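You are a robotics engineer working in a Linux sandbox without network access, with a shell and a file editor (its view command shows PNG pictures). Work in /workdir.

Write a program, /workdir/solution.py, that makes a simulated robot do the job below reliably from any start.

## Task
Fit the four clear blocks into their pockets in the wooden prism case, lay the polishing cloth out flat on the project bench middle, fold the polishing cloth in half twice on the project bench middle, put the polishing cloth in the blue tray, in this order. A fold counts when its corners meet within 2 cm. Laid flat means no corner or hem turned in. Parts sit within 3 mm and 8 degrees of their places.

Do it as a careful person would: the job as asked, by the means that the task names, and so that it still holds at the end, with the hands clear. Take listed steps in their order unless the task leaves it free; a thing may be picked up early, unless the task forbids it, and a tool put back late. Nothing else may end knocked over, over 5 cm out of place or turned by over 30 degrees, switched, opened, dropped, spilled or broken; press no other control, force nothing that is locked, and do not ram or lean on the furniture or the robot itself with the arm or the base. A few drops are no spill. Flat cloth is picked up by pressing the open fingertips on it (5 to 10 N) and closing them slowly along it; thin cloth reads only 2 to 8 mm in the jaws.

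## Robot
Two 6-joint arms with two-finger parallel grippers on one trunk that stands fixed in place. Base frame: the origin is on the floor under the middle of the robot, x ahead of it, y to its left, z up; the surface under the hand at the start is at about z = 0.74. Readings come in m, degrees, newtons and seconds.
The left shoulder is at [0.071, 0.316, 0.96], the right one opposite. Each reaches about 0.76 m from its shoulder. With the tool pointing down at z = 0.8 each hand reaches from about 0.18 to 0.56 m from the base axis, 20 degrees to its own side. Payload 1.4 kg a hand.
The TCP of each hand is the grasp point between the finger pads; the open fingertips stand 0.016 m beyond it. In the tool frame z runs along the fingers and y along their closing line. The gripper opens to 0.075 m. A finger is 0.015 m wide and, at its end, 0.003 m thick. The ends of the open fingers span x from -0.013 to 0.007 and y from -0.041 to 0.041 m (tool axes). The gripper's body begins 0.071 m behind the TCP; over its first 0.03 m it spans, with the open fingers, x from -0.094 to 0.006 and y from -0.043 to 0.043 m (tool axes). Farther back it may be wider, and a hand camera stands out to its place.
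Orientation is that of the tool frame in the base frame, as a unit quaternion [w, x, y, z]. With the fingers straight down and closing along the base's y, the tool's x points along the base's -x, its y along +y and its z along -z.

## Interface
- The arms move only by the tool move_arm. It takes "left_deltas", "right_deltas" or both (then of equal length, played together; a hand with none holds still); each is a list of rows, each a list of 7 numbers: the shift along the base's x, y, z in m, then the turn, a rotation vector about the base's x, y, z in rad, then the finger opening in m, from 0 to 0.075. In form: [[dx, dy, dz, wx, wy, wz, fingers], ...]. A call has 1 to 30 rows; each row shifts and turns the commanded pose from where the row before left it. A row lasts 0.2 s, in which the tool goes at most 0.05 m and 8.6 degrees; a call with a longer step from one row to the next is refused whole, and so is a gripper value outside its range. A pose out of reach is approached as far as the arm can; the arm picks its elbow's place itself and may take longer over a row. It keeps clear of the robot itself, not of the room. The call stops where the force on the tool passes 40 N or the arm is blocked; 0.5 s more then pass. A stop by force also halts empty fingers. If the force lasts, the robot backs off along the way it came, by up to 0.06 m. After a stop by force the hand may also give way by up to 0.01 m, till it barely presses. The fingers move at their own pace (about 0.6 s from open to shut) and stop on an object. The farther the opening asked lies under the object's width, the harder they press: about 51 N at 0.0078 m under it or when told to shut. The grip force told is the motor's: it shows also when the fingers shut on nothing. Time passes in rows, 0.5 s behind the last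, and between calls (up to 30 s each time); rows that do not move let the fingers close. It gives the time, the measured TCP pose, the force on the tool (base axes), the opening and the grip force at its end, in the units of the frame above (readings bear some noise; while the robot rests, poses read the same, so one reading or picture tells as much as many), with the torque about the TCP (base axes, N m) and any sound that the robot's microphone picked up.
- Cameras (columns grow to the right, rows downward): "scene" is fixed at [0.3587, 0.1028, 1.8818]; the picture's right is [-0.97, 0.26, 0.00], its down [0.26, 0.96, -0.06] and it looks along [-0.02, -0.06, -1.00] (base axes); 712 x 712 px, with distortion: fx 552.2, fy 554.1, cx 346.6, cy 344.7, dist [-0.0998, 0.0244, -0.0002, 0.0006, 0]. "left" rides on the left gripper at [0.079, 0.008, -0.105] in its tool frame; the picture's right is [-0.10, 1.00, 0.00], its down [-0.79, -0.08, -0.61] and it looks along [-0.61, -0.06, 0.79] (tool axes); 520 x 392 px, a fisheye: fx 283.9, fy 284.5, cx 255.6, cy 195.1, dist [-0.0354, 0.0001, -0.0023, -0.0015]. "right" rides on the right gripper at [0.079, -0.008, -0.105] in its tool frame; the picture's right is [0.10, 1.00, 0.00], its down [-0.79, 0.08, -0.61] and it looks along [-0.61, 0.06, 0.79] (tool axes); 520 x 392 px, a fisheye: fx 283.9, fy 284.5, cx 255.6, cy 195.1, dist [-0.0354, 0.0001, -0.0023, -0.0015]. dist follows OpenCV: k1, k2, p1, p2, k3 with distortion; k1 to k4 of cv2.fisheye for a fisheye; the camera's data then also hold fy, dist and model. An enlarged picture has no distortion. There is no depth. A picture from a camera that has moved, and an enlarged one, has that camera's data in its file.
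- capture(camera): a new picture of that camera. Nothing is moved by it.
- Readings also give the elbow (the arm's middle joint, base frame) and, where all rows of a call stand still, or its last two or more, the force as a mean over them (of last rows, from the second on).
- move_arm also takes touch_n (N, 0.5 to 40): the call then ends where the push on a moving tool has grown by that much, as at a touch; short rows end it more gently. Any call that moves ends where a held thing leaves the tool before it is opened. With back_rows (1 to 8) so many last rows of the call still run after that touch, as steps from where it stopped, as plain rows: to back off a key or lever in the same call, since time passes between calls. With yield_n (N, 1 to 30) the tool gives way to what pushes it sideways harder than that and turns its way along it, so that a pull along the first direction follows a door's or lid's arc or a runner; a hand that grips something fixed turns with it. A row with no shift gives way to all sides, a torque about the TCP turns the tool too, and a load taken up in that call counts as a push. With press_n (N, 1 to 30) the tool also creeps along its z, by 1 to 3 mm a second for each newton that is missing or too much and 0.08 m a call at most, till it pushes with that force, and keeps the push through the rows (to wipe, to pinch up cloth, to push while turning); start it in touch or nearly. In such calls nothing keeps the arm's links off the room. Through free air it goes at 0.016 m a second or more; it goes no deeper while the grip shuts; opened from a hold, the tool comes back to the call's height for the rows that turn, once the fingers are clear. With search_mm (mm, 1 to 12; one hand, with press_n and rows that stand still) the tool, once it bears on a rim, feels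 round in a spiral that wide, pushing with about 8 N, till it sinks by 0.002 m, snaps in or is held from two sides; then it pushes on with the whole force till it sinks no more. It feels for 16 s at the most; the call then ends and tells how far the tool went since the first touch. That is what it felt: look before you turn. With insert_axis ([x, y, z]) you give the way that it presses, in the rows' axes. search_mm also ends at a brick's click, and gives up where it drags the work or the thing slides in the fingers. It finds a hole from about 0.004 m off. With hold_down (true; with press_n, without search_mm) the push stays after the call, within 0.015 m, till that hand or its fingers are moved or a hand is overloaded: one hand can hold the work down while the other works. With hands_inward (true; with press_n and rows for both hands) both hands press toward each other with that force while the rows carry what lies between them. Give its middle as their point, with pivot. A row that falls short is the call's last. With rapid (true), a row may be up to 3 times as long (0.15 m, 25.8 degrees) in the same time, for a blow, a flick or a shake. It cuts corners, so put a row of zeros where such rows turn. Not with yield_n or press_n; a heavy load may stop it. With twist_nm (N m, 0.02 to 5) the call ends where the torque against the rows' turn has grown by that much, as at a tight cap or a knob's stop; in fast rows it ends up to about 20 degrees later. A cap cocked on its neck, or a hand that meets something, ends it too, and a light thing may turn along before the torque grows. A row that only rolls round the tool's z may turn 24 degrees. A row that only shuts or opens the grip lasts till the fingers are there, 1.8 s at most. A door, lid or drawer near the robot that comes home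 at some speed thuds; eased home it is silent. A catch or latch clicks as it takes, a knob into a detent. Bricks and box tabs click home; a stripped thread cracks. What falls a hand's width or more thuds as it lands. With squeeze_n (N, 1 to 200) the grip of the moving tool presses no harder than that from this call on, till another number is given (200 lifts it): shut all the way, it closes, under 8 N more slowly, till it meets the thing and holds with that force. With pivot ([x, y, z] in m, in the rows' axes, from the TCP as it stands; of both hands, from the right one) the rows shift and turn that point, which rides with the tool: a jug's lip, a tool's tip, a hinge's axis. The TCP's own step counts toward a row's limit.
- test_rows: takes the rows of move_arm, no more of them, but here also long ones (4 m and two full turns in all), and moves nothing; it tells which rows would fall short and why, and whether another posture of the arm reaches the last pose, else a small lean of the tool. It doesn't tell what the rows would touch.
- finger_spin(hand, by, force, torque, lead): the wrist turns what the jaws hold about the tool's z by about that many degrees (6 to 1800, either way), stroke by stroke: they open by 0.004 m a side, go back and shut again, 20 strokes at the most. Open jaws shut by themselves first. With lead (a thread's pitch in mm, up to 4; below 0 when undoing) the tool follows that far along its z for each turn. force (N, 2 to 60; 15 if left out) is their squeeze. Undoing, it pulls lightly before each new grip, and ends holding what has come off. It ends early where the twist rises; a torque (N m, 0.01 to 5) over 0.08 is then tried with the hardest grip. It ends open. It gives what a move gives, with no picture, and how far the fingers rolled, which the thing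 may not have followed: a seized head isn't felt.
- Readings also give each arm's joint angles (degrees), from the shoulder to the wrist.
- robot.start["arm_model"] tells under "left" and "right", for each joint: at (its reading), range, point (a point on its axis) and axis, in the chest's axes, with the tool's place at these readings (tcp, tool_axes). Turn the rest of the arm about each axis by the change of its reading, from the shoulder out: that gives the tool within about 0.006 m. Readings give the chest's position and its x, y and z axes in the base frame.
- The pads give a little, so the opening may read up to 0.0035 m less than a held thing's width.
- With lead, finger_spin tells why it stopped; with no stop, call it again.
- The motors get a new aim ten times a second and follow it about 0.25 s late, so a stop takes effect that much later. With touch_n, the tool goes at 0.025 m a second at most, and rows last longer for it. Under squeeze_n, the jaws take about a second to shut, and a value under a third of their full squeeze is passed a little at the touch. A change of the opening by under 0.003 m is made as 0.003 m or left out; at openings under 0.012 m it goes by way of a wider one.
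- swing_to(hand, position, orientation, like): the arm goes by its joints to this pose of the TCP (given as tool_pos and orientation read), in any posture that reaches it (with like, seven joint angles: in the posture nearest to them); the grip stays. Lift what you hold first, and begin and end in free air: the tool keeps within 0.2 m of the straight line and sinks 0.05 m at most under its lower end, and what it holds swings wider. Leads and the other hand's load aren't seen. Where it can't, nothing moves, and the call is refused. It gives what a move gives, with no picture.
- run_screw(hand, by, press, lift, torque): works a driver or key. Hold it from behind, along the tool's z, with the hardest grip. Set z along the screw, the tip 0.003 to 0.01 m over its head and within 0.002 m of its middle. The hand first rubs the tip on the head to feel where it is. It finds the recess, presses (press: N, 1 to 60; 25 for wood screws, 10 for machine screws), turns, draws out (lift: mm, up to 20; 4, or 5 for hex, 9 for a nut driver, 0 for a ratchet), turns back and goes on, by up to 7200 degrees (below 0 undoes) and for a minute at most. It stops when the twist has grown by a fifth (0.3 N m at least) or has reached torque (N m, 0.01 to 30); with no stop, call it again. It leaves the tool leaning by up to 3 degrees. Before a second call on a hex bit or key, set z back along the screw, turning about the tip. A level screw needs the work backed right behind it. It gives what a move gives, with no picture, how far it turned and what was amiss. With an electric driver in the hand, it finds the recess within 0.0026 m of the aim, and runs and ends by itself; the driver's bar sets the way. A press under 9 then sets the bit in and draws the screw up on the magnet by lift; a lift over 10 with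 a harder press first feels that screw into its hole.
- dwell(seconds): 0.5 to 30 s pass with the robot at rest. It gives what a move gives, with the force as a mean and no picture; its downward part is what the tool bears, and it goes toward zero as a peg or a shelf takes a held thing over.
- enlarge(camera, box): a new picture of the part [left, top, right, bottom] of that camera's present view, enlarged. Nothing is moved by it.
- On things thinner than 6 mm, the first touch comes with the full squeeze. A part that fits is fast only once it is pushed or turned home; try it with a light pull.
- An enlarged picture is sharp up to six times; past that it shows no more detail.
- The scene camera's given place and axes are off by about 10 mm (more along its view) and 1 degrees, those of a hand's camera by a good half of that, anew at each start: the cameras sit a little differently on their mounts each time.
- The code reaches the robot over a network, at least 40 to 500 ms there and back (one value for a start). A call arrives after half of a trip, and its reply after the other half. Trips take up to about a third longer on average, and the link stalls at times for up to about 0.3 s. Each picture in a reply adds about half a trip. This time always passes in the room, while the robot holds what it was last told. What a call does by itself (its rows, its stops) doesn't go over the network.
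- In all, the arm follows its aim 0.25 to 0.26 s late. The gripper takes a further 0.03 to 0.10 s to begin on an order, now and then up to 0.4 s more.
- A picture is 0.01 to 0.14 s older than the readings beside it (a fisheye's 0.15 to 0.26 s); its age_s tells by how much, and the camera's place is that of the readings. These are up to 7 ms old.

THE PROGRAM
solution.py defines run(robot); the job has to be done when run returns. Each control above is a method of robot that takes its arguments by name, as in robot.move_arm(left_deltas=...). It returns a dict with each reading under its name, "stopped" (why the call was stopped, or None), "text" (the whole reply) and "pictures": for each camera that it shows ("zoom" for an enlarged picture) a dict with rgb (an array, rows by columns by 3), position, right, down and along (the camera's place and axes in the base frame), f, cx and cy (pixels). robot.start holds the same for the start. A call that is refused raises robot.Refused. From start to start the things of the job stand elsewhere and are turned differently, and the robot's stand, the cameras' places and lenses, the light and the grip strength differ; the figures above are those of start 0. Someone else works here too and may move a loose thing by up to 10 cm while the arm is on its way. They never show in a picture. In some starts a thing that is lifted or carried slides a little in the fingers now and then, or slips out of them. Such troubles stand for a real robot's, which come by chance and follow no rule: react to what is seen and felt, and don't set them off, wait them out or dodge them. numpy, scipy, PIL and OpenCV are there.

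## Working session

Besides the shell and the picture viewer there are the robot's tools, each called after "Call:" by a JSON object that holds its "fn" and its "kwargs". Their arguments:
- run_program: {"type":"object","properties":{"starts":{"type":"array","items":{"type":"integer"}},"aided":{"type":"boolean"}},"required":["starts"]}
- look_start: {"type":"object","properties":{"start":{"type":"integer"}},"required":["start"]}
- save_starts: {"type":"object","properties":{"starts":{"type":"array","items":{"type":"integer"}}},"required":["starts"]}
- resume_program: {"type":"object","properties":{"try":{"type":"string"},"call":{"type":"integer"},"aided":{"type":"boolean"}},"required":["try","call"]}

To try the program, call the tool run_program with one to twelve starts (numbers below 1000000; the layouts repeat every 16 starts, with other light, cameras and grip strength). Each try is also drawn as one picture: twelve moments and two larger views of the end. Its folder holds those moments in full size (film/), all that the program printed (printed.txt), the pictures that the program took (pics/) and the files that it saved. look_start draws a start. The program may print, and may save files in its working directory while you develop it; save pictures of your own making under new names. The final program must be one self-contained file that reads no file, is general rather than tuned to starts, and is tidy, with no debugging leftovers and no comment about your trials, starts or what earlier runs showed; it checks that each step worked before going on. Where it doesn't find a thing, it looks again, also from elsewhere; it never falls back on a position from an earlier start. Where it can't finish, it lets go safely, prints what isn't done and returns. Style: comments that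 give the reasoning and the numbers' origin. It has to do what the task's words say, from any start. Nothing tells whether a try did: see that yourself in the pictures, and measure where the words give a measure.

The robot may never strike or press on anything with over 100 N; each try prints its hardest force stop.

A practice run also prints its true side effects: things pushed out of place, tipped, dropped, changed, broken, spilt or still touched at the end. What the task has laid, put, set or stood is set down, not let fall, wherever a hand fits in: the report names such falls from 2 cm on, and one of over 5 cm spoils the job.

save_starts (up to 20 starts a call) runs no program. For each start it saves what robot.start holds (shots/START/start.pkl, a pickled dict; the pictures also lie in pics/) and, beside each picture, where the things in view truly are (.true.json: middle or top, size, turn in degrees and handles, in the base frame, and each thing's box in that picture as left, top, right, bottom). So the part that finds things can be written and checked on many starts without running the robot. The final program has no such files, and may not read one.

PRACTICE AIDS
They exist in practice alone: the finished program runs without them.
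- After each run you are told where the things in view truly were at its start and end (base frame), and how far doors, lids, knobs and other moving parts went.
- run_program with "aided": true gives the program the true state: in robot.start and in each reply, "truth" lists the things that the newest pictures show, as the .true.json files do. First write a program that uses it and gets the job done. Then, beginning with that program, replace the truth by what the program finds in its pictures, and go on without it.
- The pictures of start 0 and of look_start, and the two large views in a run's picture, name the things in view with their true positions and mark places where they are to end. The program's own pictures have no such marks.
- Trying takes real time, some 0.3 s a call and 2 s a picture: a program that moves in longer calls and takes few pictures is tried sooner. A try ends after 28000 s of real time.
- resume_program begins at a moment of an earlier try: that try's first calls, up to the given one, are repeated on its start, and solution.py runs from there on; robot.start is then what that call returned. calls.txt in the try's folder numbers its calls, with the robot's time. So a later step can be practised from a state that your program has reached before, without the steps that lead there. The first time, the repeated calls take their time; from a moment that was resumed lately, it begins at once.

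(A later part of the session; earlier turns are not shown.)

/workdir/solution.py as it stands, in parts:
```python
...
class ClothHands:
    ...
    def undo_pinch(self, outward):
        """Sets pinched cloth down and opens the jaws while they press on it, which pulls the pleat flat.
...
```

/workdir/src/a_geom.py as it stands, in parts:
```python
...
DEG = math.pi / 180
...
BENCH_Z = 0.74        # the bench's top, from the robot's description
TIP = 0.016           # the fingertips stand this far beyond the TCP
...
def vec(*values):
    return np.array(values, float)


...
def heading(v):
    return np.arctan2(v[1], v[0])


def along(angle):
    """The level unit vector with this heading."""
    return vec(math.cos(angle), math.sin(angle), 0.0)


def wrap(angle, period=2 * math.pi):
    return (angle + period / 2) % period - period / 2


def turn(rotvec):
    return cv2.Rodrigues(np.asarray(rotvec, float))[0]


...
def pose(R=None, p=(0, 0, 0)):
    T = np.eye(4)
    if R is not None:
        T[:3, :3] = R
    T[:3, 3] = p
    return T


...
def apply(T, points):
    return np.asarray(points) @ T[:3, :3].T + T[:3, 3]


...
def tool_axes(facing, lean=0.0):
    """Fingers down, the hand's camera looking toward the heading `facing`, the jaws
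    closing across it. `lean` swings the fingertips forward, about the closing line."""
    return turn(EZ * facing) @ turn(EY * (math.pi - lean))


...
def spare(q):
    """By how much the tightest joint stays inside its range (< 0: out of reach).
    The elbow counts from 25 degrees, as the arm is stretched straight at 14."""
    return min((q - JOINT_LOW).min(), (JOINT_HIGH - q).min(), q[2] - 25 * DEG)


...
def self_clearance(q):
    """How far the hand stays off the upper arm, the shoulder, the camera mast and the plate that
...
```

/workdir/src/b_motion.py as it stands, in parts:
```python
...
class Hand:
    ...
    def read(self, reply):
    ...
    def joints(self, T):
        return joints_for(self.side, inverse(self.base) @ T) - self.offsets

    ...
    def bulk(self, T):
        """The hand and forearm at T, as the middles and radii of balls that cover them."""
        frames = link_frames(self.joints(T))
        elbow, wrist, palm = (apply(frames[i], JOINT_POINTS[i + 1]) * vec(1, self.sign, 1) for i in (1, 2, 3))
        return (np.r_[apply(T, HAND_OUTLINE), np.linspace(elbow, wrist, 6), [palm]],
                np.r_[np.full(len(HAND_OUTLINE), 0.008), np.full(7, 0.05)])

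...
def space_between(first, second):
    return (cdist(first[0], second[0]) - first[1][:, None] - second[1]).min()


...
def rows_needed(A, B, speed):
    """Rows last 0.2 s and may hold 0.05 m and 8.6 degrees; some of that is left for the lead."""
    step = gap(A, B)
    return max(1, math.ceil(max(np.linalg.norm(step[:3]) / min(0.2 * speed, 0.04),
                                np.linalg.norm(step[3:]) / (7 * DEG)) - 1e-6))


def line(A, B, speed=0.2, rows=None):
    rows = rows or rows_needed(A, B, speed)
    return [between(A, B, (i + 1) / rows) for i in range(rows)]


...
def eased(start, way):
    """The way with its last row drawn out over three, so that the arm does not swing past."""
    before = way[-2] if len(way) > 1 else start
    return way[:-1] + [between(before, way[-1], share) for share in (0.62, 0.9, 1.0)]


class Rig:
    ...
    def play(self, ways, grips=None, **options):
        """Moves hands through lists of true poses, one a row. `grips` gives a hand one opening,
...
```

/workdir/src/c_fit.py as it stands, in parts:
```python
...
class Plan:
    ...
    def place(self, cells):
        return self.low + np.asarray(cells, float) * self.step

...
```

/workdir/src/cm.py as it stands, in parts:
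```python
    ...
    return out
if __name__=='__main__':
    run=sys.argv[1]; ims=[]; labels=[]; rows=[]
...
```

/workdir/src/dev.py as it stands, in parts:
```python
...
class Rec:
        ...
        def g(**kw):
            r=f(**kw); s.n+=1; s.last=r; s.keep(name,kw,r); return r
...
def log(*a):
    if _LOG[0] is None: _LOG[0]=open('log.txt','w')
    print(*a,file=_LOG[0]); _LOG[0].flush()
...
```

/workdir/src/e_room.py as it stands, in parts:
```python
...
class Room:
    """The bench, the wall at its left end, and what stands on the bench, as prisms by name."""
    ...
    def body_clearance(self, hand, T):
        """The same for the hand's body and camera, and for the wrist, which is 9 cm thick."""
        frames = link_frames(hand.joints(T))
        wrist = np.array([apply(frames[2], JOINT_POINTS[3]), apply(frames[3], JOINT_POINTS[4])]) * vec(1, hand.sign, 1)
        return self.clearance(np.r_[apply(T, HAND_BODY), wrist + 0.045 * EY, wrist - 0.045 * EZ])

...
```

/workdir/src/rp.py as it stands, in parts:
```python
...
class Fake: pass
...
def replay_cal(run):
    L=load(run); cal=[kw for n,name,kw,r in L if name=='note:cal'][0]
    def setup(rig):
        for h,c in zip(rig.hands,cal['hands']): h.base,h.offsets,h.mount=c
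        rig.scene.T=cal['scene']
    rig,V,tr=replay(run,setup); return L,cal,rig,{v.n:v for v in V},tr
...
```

View /workdir/v/b.png

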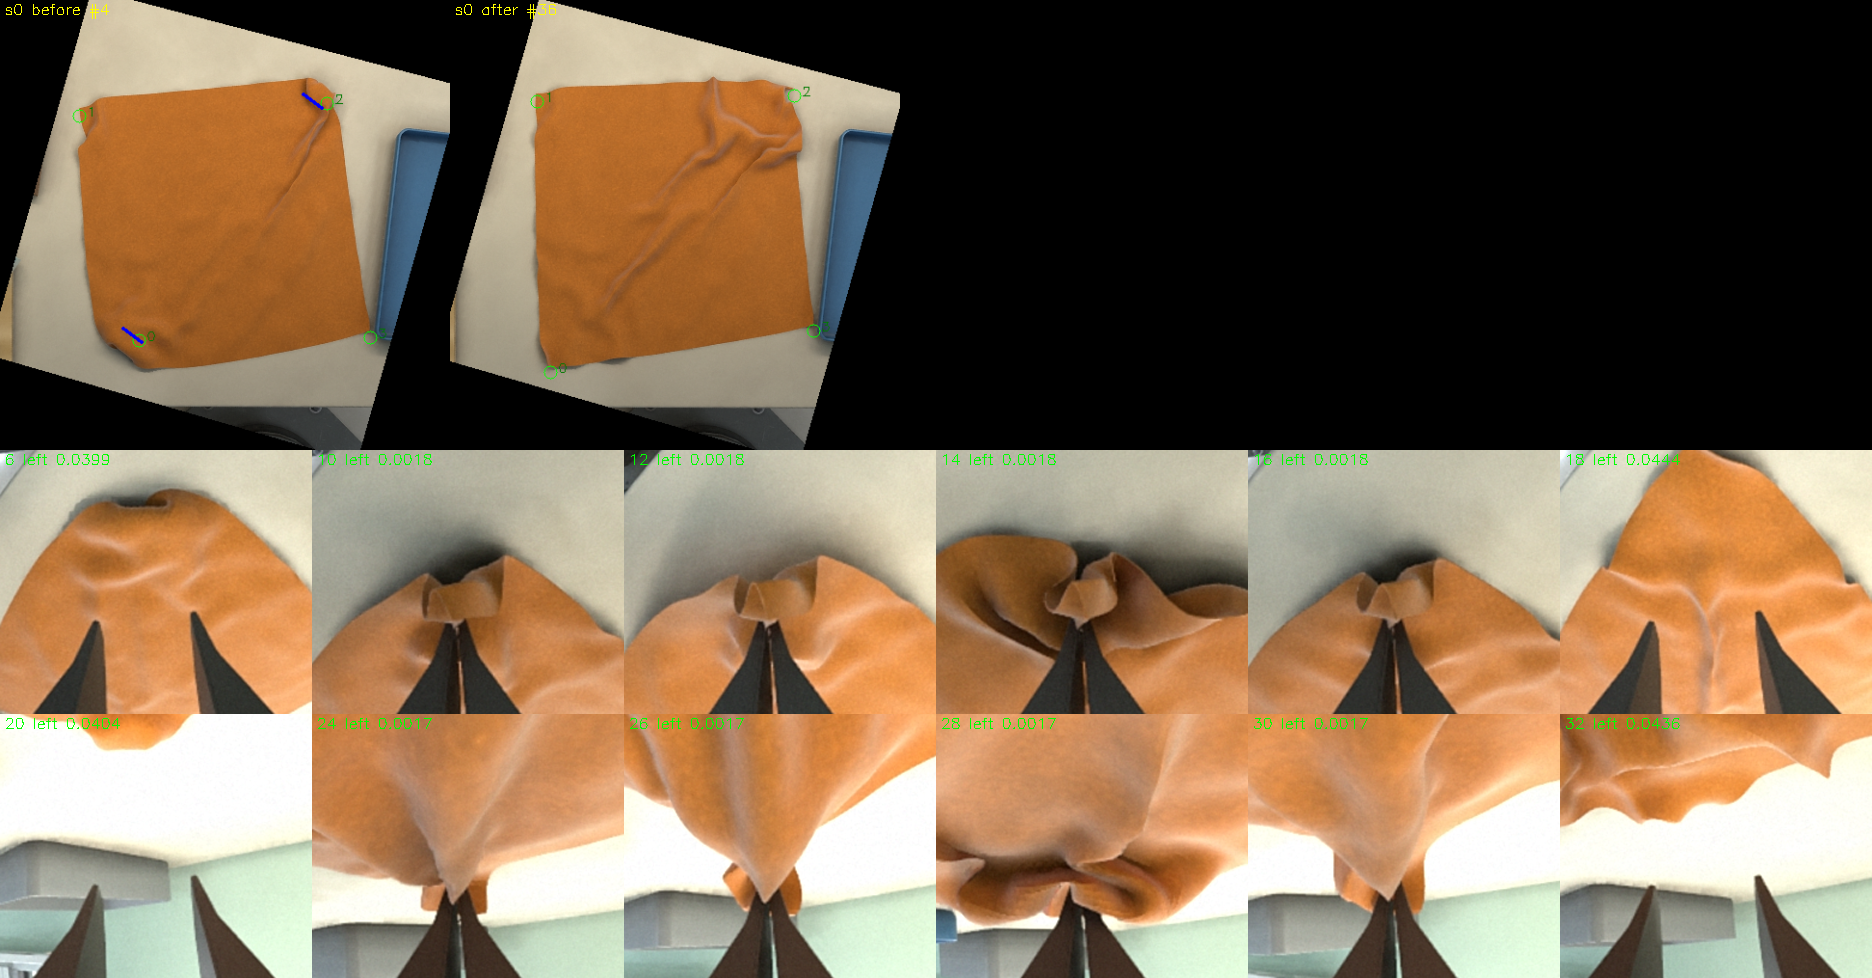

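```bash
cd /workdir
cp src/k_clothhands.py src/k_old.txt; cp src/l_clothjob.py src/l_old.txt
cat > src/k_clothhands.py <<'EOF'


# ---------------------------------------------------------------------------
# Handling cloth. Moves are given for the fingertips; the hands lean as their reach demands.
# ---------------------------------------------------------------------------

FINGERTIP = vec(0.004, 0, TIP)
PINCH_SPAN = 0.04       # a narrower pinch often fails to raise a pleat in this cloth
PINCH_FORCE = 8.0

# Where the fingertips are to be. `roll` tips the wrist to the right of `facing`; `lean` is free if not given.
Goal = namedtuple("Goal", "tip facing roll lean", defaults=(0.0, None))


def fingertip(T):
    return apply(T, FINGERTIP)


def tip_pose(goal, facing, lean):
    R = turn(along(facing) * goal.roll) @ tool_axes(facing, lean)
    return pose(R, goal.tip - R @ FINGERTIP)


def goal_of(T):
    facing, roll = wrap(heading(T[:3, 1]) - math.pi / 2), math.asin(T[2, 1])
    return Goal(fingertip(T), facing, roll, math.atan2(T[:3, 2] @ along(facing), -T[2, 2] / math.cos(roll)))


def stance_of(T):
    return vec(*goal_of(T)[1::2])


class ClothHands:
    def __init__(self, place):
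        self.place, self.rig, self.room = place, place.rig, place.room
        self.facing_play = 30 * DEG

    def strain(self, hand, goal, stance, other=None):
        """How awkward a stance (facing, lean) is at a goal; from 50 on it can't be taken.
        `other` is the bulk of the other arm."""
        T = tip_pose(goal, *stance)
        q = hand.joints(T)
        margins = vec((spare(q) - 2 * DEG) / (12 * DEG), self_clearance(q) / 0.02,
                      (self.room.body_clearance(hand, T) - 0.005) / 0.02,
                      1 if other is None else (space_between(hand.bulk(T), other) - 0.015) / 0.04)
        leaning = (stance[1] - 10 * DEG) / (40 * DEG) if goal.lean is None else (stance[1] - goal.lean) / (8 * DEG)
        return ((wrap(stance[0] - goal.facing) / self.facing_play) ** 2 + leaning ** 2
                + 3 * (np.maximum(0, 1 - margins) ** 2).sum() + 50 * (margins.min() < 0))

    def best_stance(self, hand, goal, near=None, other=None):
        """(strain, stance) at a goal; the search starts from the stance `near`."""
        def best_of(stances):
            return min((self.strain(hand, goal, stance, other), *stance) for stance in stances)

        best = best_of([(goal.facing, goal.lean or 0.0)] + ([] if near is None else [near]))
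        if best[0] > 50 or near is None:
            best = min(best, best_of(itertools.product(goal.facing + vec(-50, -25, 0, 25, 50) * DEG, np.arange(-16, 90, 11) * DEG)))
        for step in vec(8, 4, 2) * DEG:
            while (nearby := best_of(best[1:] + step * np.array([[1, 0], [-1, 0], [0, 1], [0, -1]])))[0] < best[0]:
                best = nearby
        return best[0], vec(*best[1:])

    def poses_for(self, goals, near=None):
        """The summed strain and the tool poses for {hand: goal}, with the arms clear of each other."""
        stances, strains = {hand: near and stance_of(near[hand]) for hand in goals}, {}
        bulks = {}
        for hand in list(goals) * len(goals):
            other = next((bulk for owner, bulk in bulks.items() if owner is not hand), None)
            strains[hand], stances[hand] = self.best_stance(hand, goals[hand], stances[hand], other)
            bulks[hand] = hand.bulk(tip_pose(goals[hand], *stances[hand]))
            if len(bulks) == 2 and space_between(*bulks.values()) > 0.055:
                break
        return sum(strains.values()), {hand: tip_pose(goals[hand], *stances[hand]) for hand in goals}

    def steady(self, stations):
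        """A hand that changes its lean twists what it has pinched. Finds for each hand the way round and the one
        lean that suit all stations best; gives the strain, and the stations with that filled in."""
        options = {}
        for hand in stations[0]:
            rated = []
            for sense, lean in itertools.product((1, -1), np.arange(-20, 46, 5) * DEG):
                goals = [Goal(tip, facing + (sense < 0) * math.pi, roll * sense, lean) for tip, facing, roll, _ in (s[hand] for s in stations)]
                rated.append((sum(self.strain(hand, goal, goal[1::2]) for goal in goals) + (lean / (60 * DEG)) ** 2, goals))
            options[hand] = [(strain, goals, [hand.bulk(tip_pose(goal, *goal[1::2])) for goal in goals])
                             for strain, goals in sorted(rated, key=lambda option: option[0])[:12]]

        def together(pair):
            spaces = [space_between(*bulks) for bulks in zip(*(option[2] for option in pair))] if len(pair) == 2 else []
            return sum(option[0] for option in pair) + sum(3 * max(0, 1 - (space - 0.015) / 0.04) ** 2 + 50 * (space < 0.015) for space in spaces)

        best = min(itertools.product(*options.values()), key=together)
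        return together(best), [dict(zip(options, goals)) for goals in zip(*(option[1] for option in best))]

    def lead(self, *stations, speed=0.12):
        """Leads hands together through stations, each {hand: goal}. Says whether they got there."""
        hands = list(stations[0])
        poses, ways = {hand: hand.aim for hand in hands}, {hand: [] for hand in hands}
        last = np.array([np.hstack(goal_of(hand.aim)[:3]) for hand in hands])
        for station in stations:
            end = np.array([np.hstack(station[hand][:3]) for hand in hands])
            end[:, 3] = last[:, 3] + wrap(end[:, 3] - last[:, 3])
            pieces = int(max(np.linalg.norm((end - last)[:, :3], axis=1).max() / 0.06, np.abs(end - last)[:, 3].max() / (15 * DEG))) + 1
            for marks in np.linspace(last, end, pieces + 1)[1:]:
                strain, onward = self.poses_for({hand: Goal(mark[:3], *mark[3:], station[hand].lean) for hand, mark in zip(hands, marks)}, poses)
                if strain > 50:
                    log('  strained', marks.ravel(), [stance_of(T) / DEG for T in onward.values()])
                rows = max(rows_needed(poses[hand], onward[hand], speed) for hand in hands)
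                for hand in hands:
                    ways[hand] += line(poses[hand], onward[hand], rows=rows)
                poses = onward
            last = end
        stopped = self.rig.play({hand: eased(hand.aim, way) for hand, way in ways.items()})
        if stopped:
            log('  STOP', stopped, [l for l in self.rig.robot.last['text'].split('\n') if 'row' in l])
        return not stopped
EOF
cat > src/z8.py <<'EOF'
from rp import *
L,cal,rig,V,tr=replay_cal('/workdir/runs/040_start0')
pl=Fake(); pl.rig=rig; pl.room=Room(0.15,0.85); job=ClothHands(pl); hands=(rig.right,rig.left)
def plan(mid,ang,span,to,d,way,roll,drag,hang):
    def st(p,z,a,r): return {h:Goal(vec(p[0],p[1],BENCH_Z+z)+along(a*DEG)*h.sign*span/2,a*DEG,-way*r*DEG) for h in hands}
    on=along((d+90)*DEG)[:2]*way; end=vec(*to)+on*0.065
    S=[st(mid,0,ang,0),st(end-on*drag,hang,d,roll),st(end-on*drag*.5,hang*.6,d,roll),st(end,0.008,d,roll)]
    c,S=job.steady(S); return '%5.0f'%c+''.join(' %s%3d'%('+' if abs(wrap(g.facing-ang*DEG))<1 else '-',round(g.lean/DEG)) for g in S[0].values())
if __name__=='__main__':
  for lane,yc in((0.115,0.115),(0.22,0.17)):
    print('lane',lane,yc)
    for name,args in [('f1 toward',((.44,lane),90,.326,(.42,yc),90,1)),('f1 17 left',((.44,lane),90,.326,(.42,yc),17,1)),('f1 17 right',((.44,lane),90,.326,(.42,yc-.03),17,-1)),('f1 0 right',((.44,lane),90,.326,(.42,yc-.03),0,-1)),
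        ('f1 110',((.44,lane),90,.326,(.41,yc),110,1)),
        ('f2 A',((.42,yc-.03),107,.141,(.40,yc-.03),92,1)),('f2 A90',((.42,yc-.03),90,.141,(.40,yc-.03),90,1)),('f2 C',((.42,yc),0,.141,(.40,yc-.03),90,1)),('f2 C20',((.41,yc),20,.141,(.40,yc-.03),90,1)),('f2 B',((.42,yc),0,.141,(.40,yc-.03),0,-1)),('f2 B-15',((.42,yc),0,.141,(.40,yc-.03),-15,-1))]:
        print('%-12s'%name,' |'.join(plan(*args,roll,0.24,0.15) for roll in (0,15,30)))
EOF
cd src; mv l_clothjob.py l_tmp.txt; time python3 z8.py; mv l_tmp.txt l_clothjob.py
```

```text
lane 0.115 0.115
f1 toward      126 +  5 -  5 |    0 + 30 +  0 |    0 +  5 +  0
f1 17 left      64 +  5 + 30 |   68 + 10 + 45 |   69 + 35 + 30
f1 17 right     63 + 30 + 30 |   67 +  5 + 45 |   64 +  0 + 35
f1 0 right     133 + 40 + 30 |   72 --20 + 40 |  133 + 25 + 45
f1 110          70 + 45 +-15 |   64 +  0 - -5 |   64 +  5 --20
f2 A           126 + 30 - 35 |    1 + 40 - 25 |    1 + 35 - 30
f2 A90         126 + 30 - 35 |    1 + 35 - 30 |    2 + 35 - 25
f2 C           192 + 45 +  0 |   67 + 45 +  0 |  126 + 30 +-20
f2 C20         133 + 45 +-10 |    9 + 45 +-10 |   62 + 45 +-10
f2 B           300 + 20 + 15 |  301 + 20 + 15 |  248 + 20 + 30
f2 B-15        349 --15 + 15 |  315 + 10 + 15 |  325 +  5 + 20
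lane 0.22 0.17
f1 toward      126 + 15 + 10 |    1 + 40 +  0 |    0 + 15 +  0
f1 17 left     116 + 10 + 30 |   72 + 30 + 40 |   83 + 35 + 25
f1 17 right    130 + 40 + 25 |   69 + 40 + 35 |  114 + 10 + 45
f1 0 right     133 + 40 + 25 |  188 --20 + 30 |  127 + 30 + 40
f1 110         128 + 10 +-20 |   64 + 10 - -5 |   64 + 10 --20
f2 A           126 + 30 - 35 |    6 + 45 - 20 |    1 + 35 - 30
f2 A90         126 + 30 - 35 |    5 + 45 +-15 |    2 + 35 +-20
f2 C           187 + 45 + -5 |   62 + 45 + -5 |   67 + 40 + -5
f2 C20         133 + 45 +-10 |    9 + 45 +-10 |   61 + 45 +-10
f2 B           364 + 20 + 15 |  302 + 20 + 15 |  304 + 20 + 20
f2 B-15        407 --15 + 15 |  345 --10 + 15 |  346 -  0 + 15
real	0m34.918s
user	0m33.996s
sys	0m0.302s
```

```bash
cd /workdir/src; cat > z9.py <<'EOF'
exec(open('z8.py').read().split("if __name__")[0])
import sys
lane,yc=[(0.115,0.115),(0.22,0.17)][int(sys.argv[1])]
print('lane',lane,yc)
for d in (10,25,40):
  for way in (1,-1):
    for x in (0.38,0.42):
        print('f1 d',d,'way',way,'x',x,' |'.join(plan((.44,lane),90,.326,(x,yc-0.03*(way<0)),d,way,roll,0.21,0.15) for roll in (10,20,30)))
for a in (0,15,-30,150,165):
    for x in (.39,.42,.45): print('f2 from',a,x,' |'.join(plan((x,yc-0.02),a,.141,(.40,yc-.03),90,1,roll,0.23,0.15) for roll in (20,30)))
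EOF
mv l_clothjob.py l_tmp.txt; (python3 z9.py 0 > ../v/o0.txt & python3 z9.py 1 > ../v/o1.txt; wait); mv l_tmp.txt l_clothjob.py; paste ../v/o0.txt ../v/o1.txt | expand -t 80
```

```text
lane 0.115 0.115                                                                lane 0.22 0.17
f1 d 10 way 1 x 0.38    61 + 10 + 35 |   81 +  5 + 25 |  143 + 20 + 25          f1 d 10 way 1 x 0.38    81 + 10 + 25 |   90 + 20 + 25 |  166 + 20 + 15
f1 d 10 way 1 x 0.42    65 + 15 + 40 |   71 + 35 + 35 |   83 + 35 + 25          f1 d 10 way 1 x 0.42    73 + 40 + 35 |   83 + 35 + 30 |   85 + 35 + 25
f1 d 10 way -1 x 0.38    70 + 15 + 35 |   65 +-10 + 35 |  124 + -5 + 30         f1 d 10 way -1 x 0.38    71 + 40 + 25 |   72 + 25 + 35 |   70 + 10 + 35
f1 d 10 way -1 x 0.42    68 + 30 + 40 |   76 + 25 + 45 |  119 +  0 + 35         f1 d 10 way -1 x 0.42    69 + 40 + 30 |   71 + 25 + 35 |  125 + 15 + 45
f1 d 25 way 1 x 0.38    62 + -5 + 35 |   66 + 10 + 25 |   71 + 15 + 10          f1 d 25 way 1 x 0.38    68 + 10 + 30 |   72 + 20 + 20 |   83 + 20 + 10
f1 d 25 way 1 x 0.42    12 +  5 + 45 |   57 +  5 + 35 |   69 + 20 + 25          f1 d 25 way 1 x 0.42    59 + 10 + 40 |   70 + 35 + 30 |   69 + 35 + 20
f1 d 25 way -1 x 0.38     2 +  0 + 30 |    5 +  0 + 40 |   63 + -5 + 30         f1 d 25 way -1 x 0.38    57 + 10 + 20 |   58 + 10 + 30 |   59 + 10 + 40
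f1 d 25 way -1 x 0.42     3 + 10 + 40 |   62 +  5 + 30 |   62 +  5 + 35         f1 d 25 way -1 x 0.42     4 + 15 + 35 |    2 + 10 + 40 |   62 + 10 + 30
f1 d 40 way 1 x 0.38    61 +-10 + 30 |   65 + -5 + 15 |   68 + 10 +  5          f1 d 40 way 1 x 0.38    68 + 10 + 25 |   66 + 10 + 15 |   68 + 15 +  0
f1 d 40 way 1 x 0.42    62 +  0 + 45 |    2 + -5 + 30 |   56 +  0 + 15          f1 d 40 way 1 x 0.42    56 + 10 + 40 |   58 + 10 + 25 |   64 + 10 + 15
f1 d 40 way -1 x 0.38     2 + -5 + 30 |    9 +  0 + 45 |   62 +  0 + 35         f1 d 40 way -1 x 0.38     3 + 10 + 20 |    2 + 10 + 35 |   58 + 10 + 45
f1 d 40 way -1 x 0.42     3 +  5 + 40 |   62 +  0 + 30 |   65 +  0 + 40         f1 d 40 way -1 x 0.42     0 + 10 + 35 |    5 + 10 + 45 |   62 + 10 + 35
f2 from 0 0.39    68 + 45 + -5 |   71 + 40 + -5                                 f2 from 0 0.39    65 + 45 +-10 |   67 + 40 +-10
f2 from 0 0.42    69 + 45 +  0 |  124 + 30 +-20                                 f2 from 0 0.42    64 + 45 + -5 |  116 + 45 + -5
f2 from 0 0.45   109 + 45 -  5 |  108 + 40 - 10                                 f2 from 0 0.45   123 + 40 +-20 |  124 + 40 +-20
f2 from 15 0.39    64 + 45 +-10 |   66 + 40 +-10                                f2 from 15 0.39    63 + 40 +-15 |   64 + 40 +-15
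f2 from 15 0.42    14 + 45 + -5 |   66 + 45 + -5                                f2 from 15 0.42    11 + 45 + -5 |   63 + 45 + -5
f2 from 15 0.45    63 + 40 +-20 |   63 + 35 +-20                                f2 from 15 0.45    12 + 45 +  0 |   64 + 45 +  0
f2 from -30 0.39   125 + 45 +  0 |  150 + 20 +-20                               f2 from -30 0.39    85 + 45 +  0 |  137 + 45 +  0
f2 from -30 0.42   142 + 40 +-20 |  143 + 40 +-20                               f2 from -30 0.42   136 + 45 +  0 |  188 + 45 +  0
f2 from -30 0.45   205 + 30 +-20 |  205 + 30 +-20                               f2 from -30 0.45   205 + 40 +-20 |  206 + 40 +-20
f2 from 150 0.39    67 + 40 - 20 |   69 + 35 - 20                               f2 from 150 0.39    67 + 40 - 20 |   68 + 40 - 20
f2 from 150 0.42    64 + 35 - 30 |   65 + 35 - 30                               f2 from 150 0.42    64 + 35 - 30 |   65 + 35 - 30
f2 from 150 0.45    64 + 30 - 35 |   65 + 35 - 30                               f2 from 150 0.45    64 + 35 - 30 |   65 + 30 - 35
f2 from 165 0.39    79 + 35 - 20 |   79 + 35 - 20                               f2 from 165 0.39    74 + 35 - 20 |   74 + 35 - 20
f2 from 165 0.42    74 + 25 - 30 |   74 + 25 - 30                               f2 from 165 0.42    72 + 30 - 30 |   70 + 25 - 30
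f2 from 165 0.45    70 + 20 - 40 |   72 + 20 - 35                               f2 from 165 0.45    71 + 30 - 35 |   68 + 25 - 35
```

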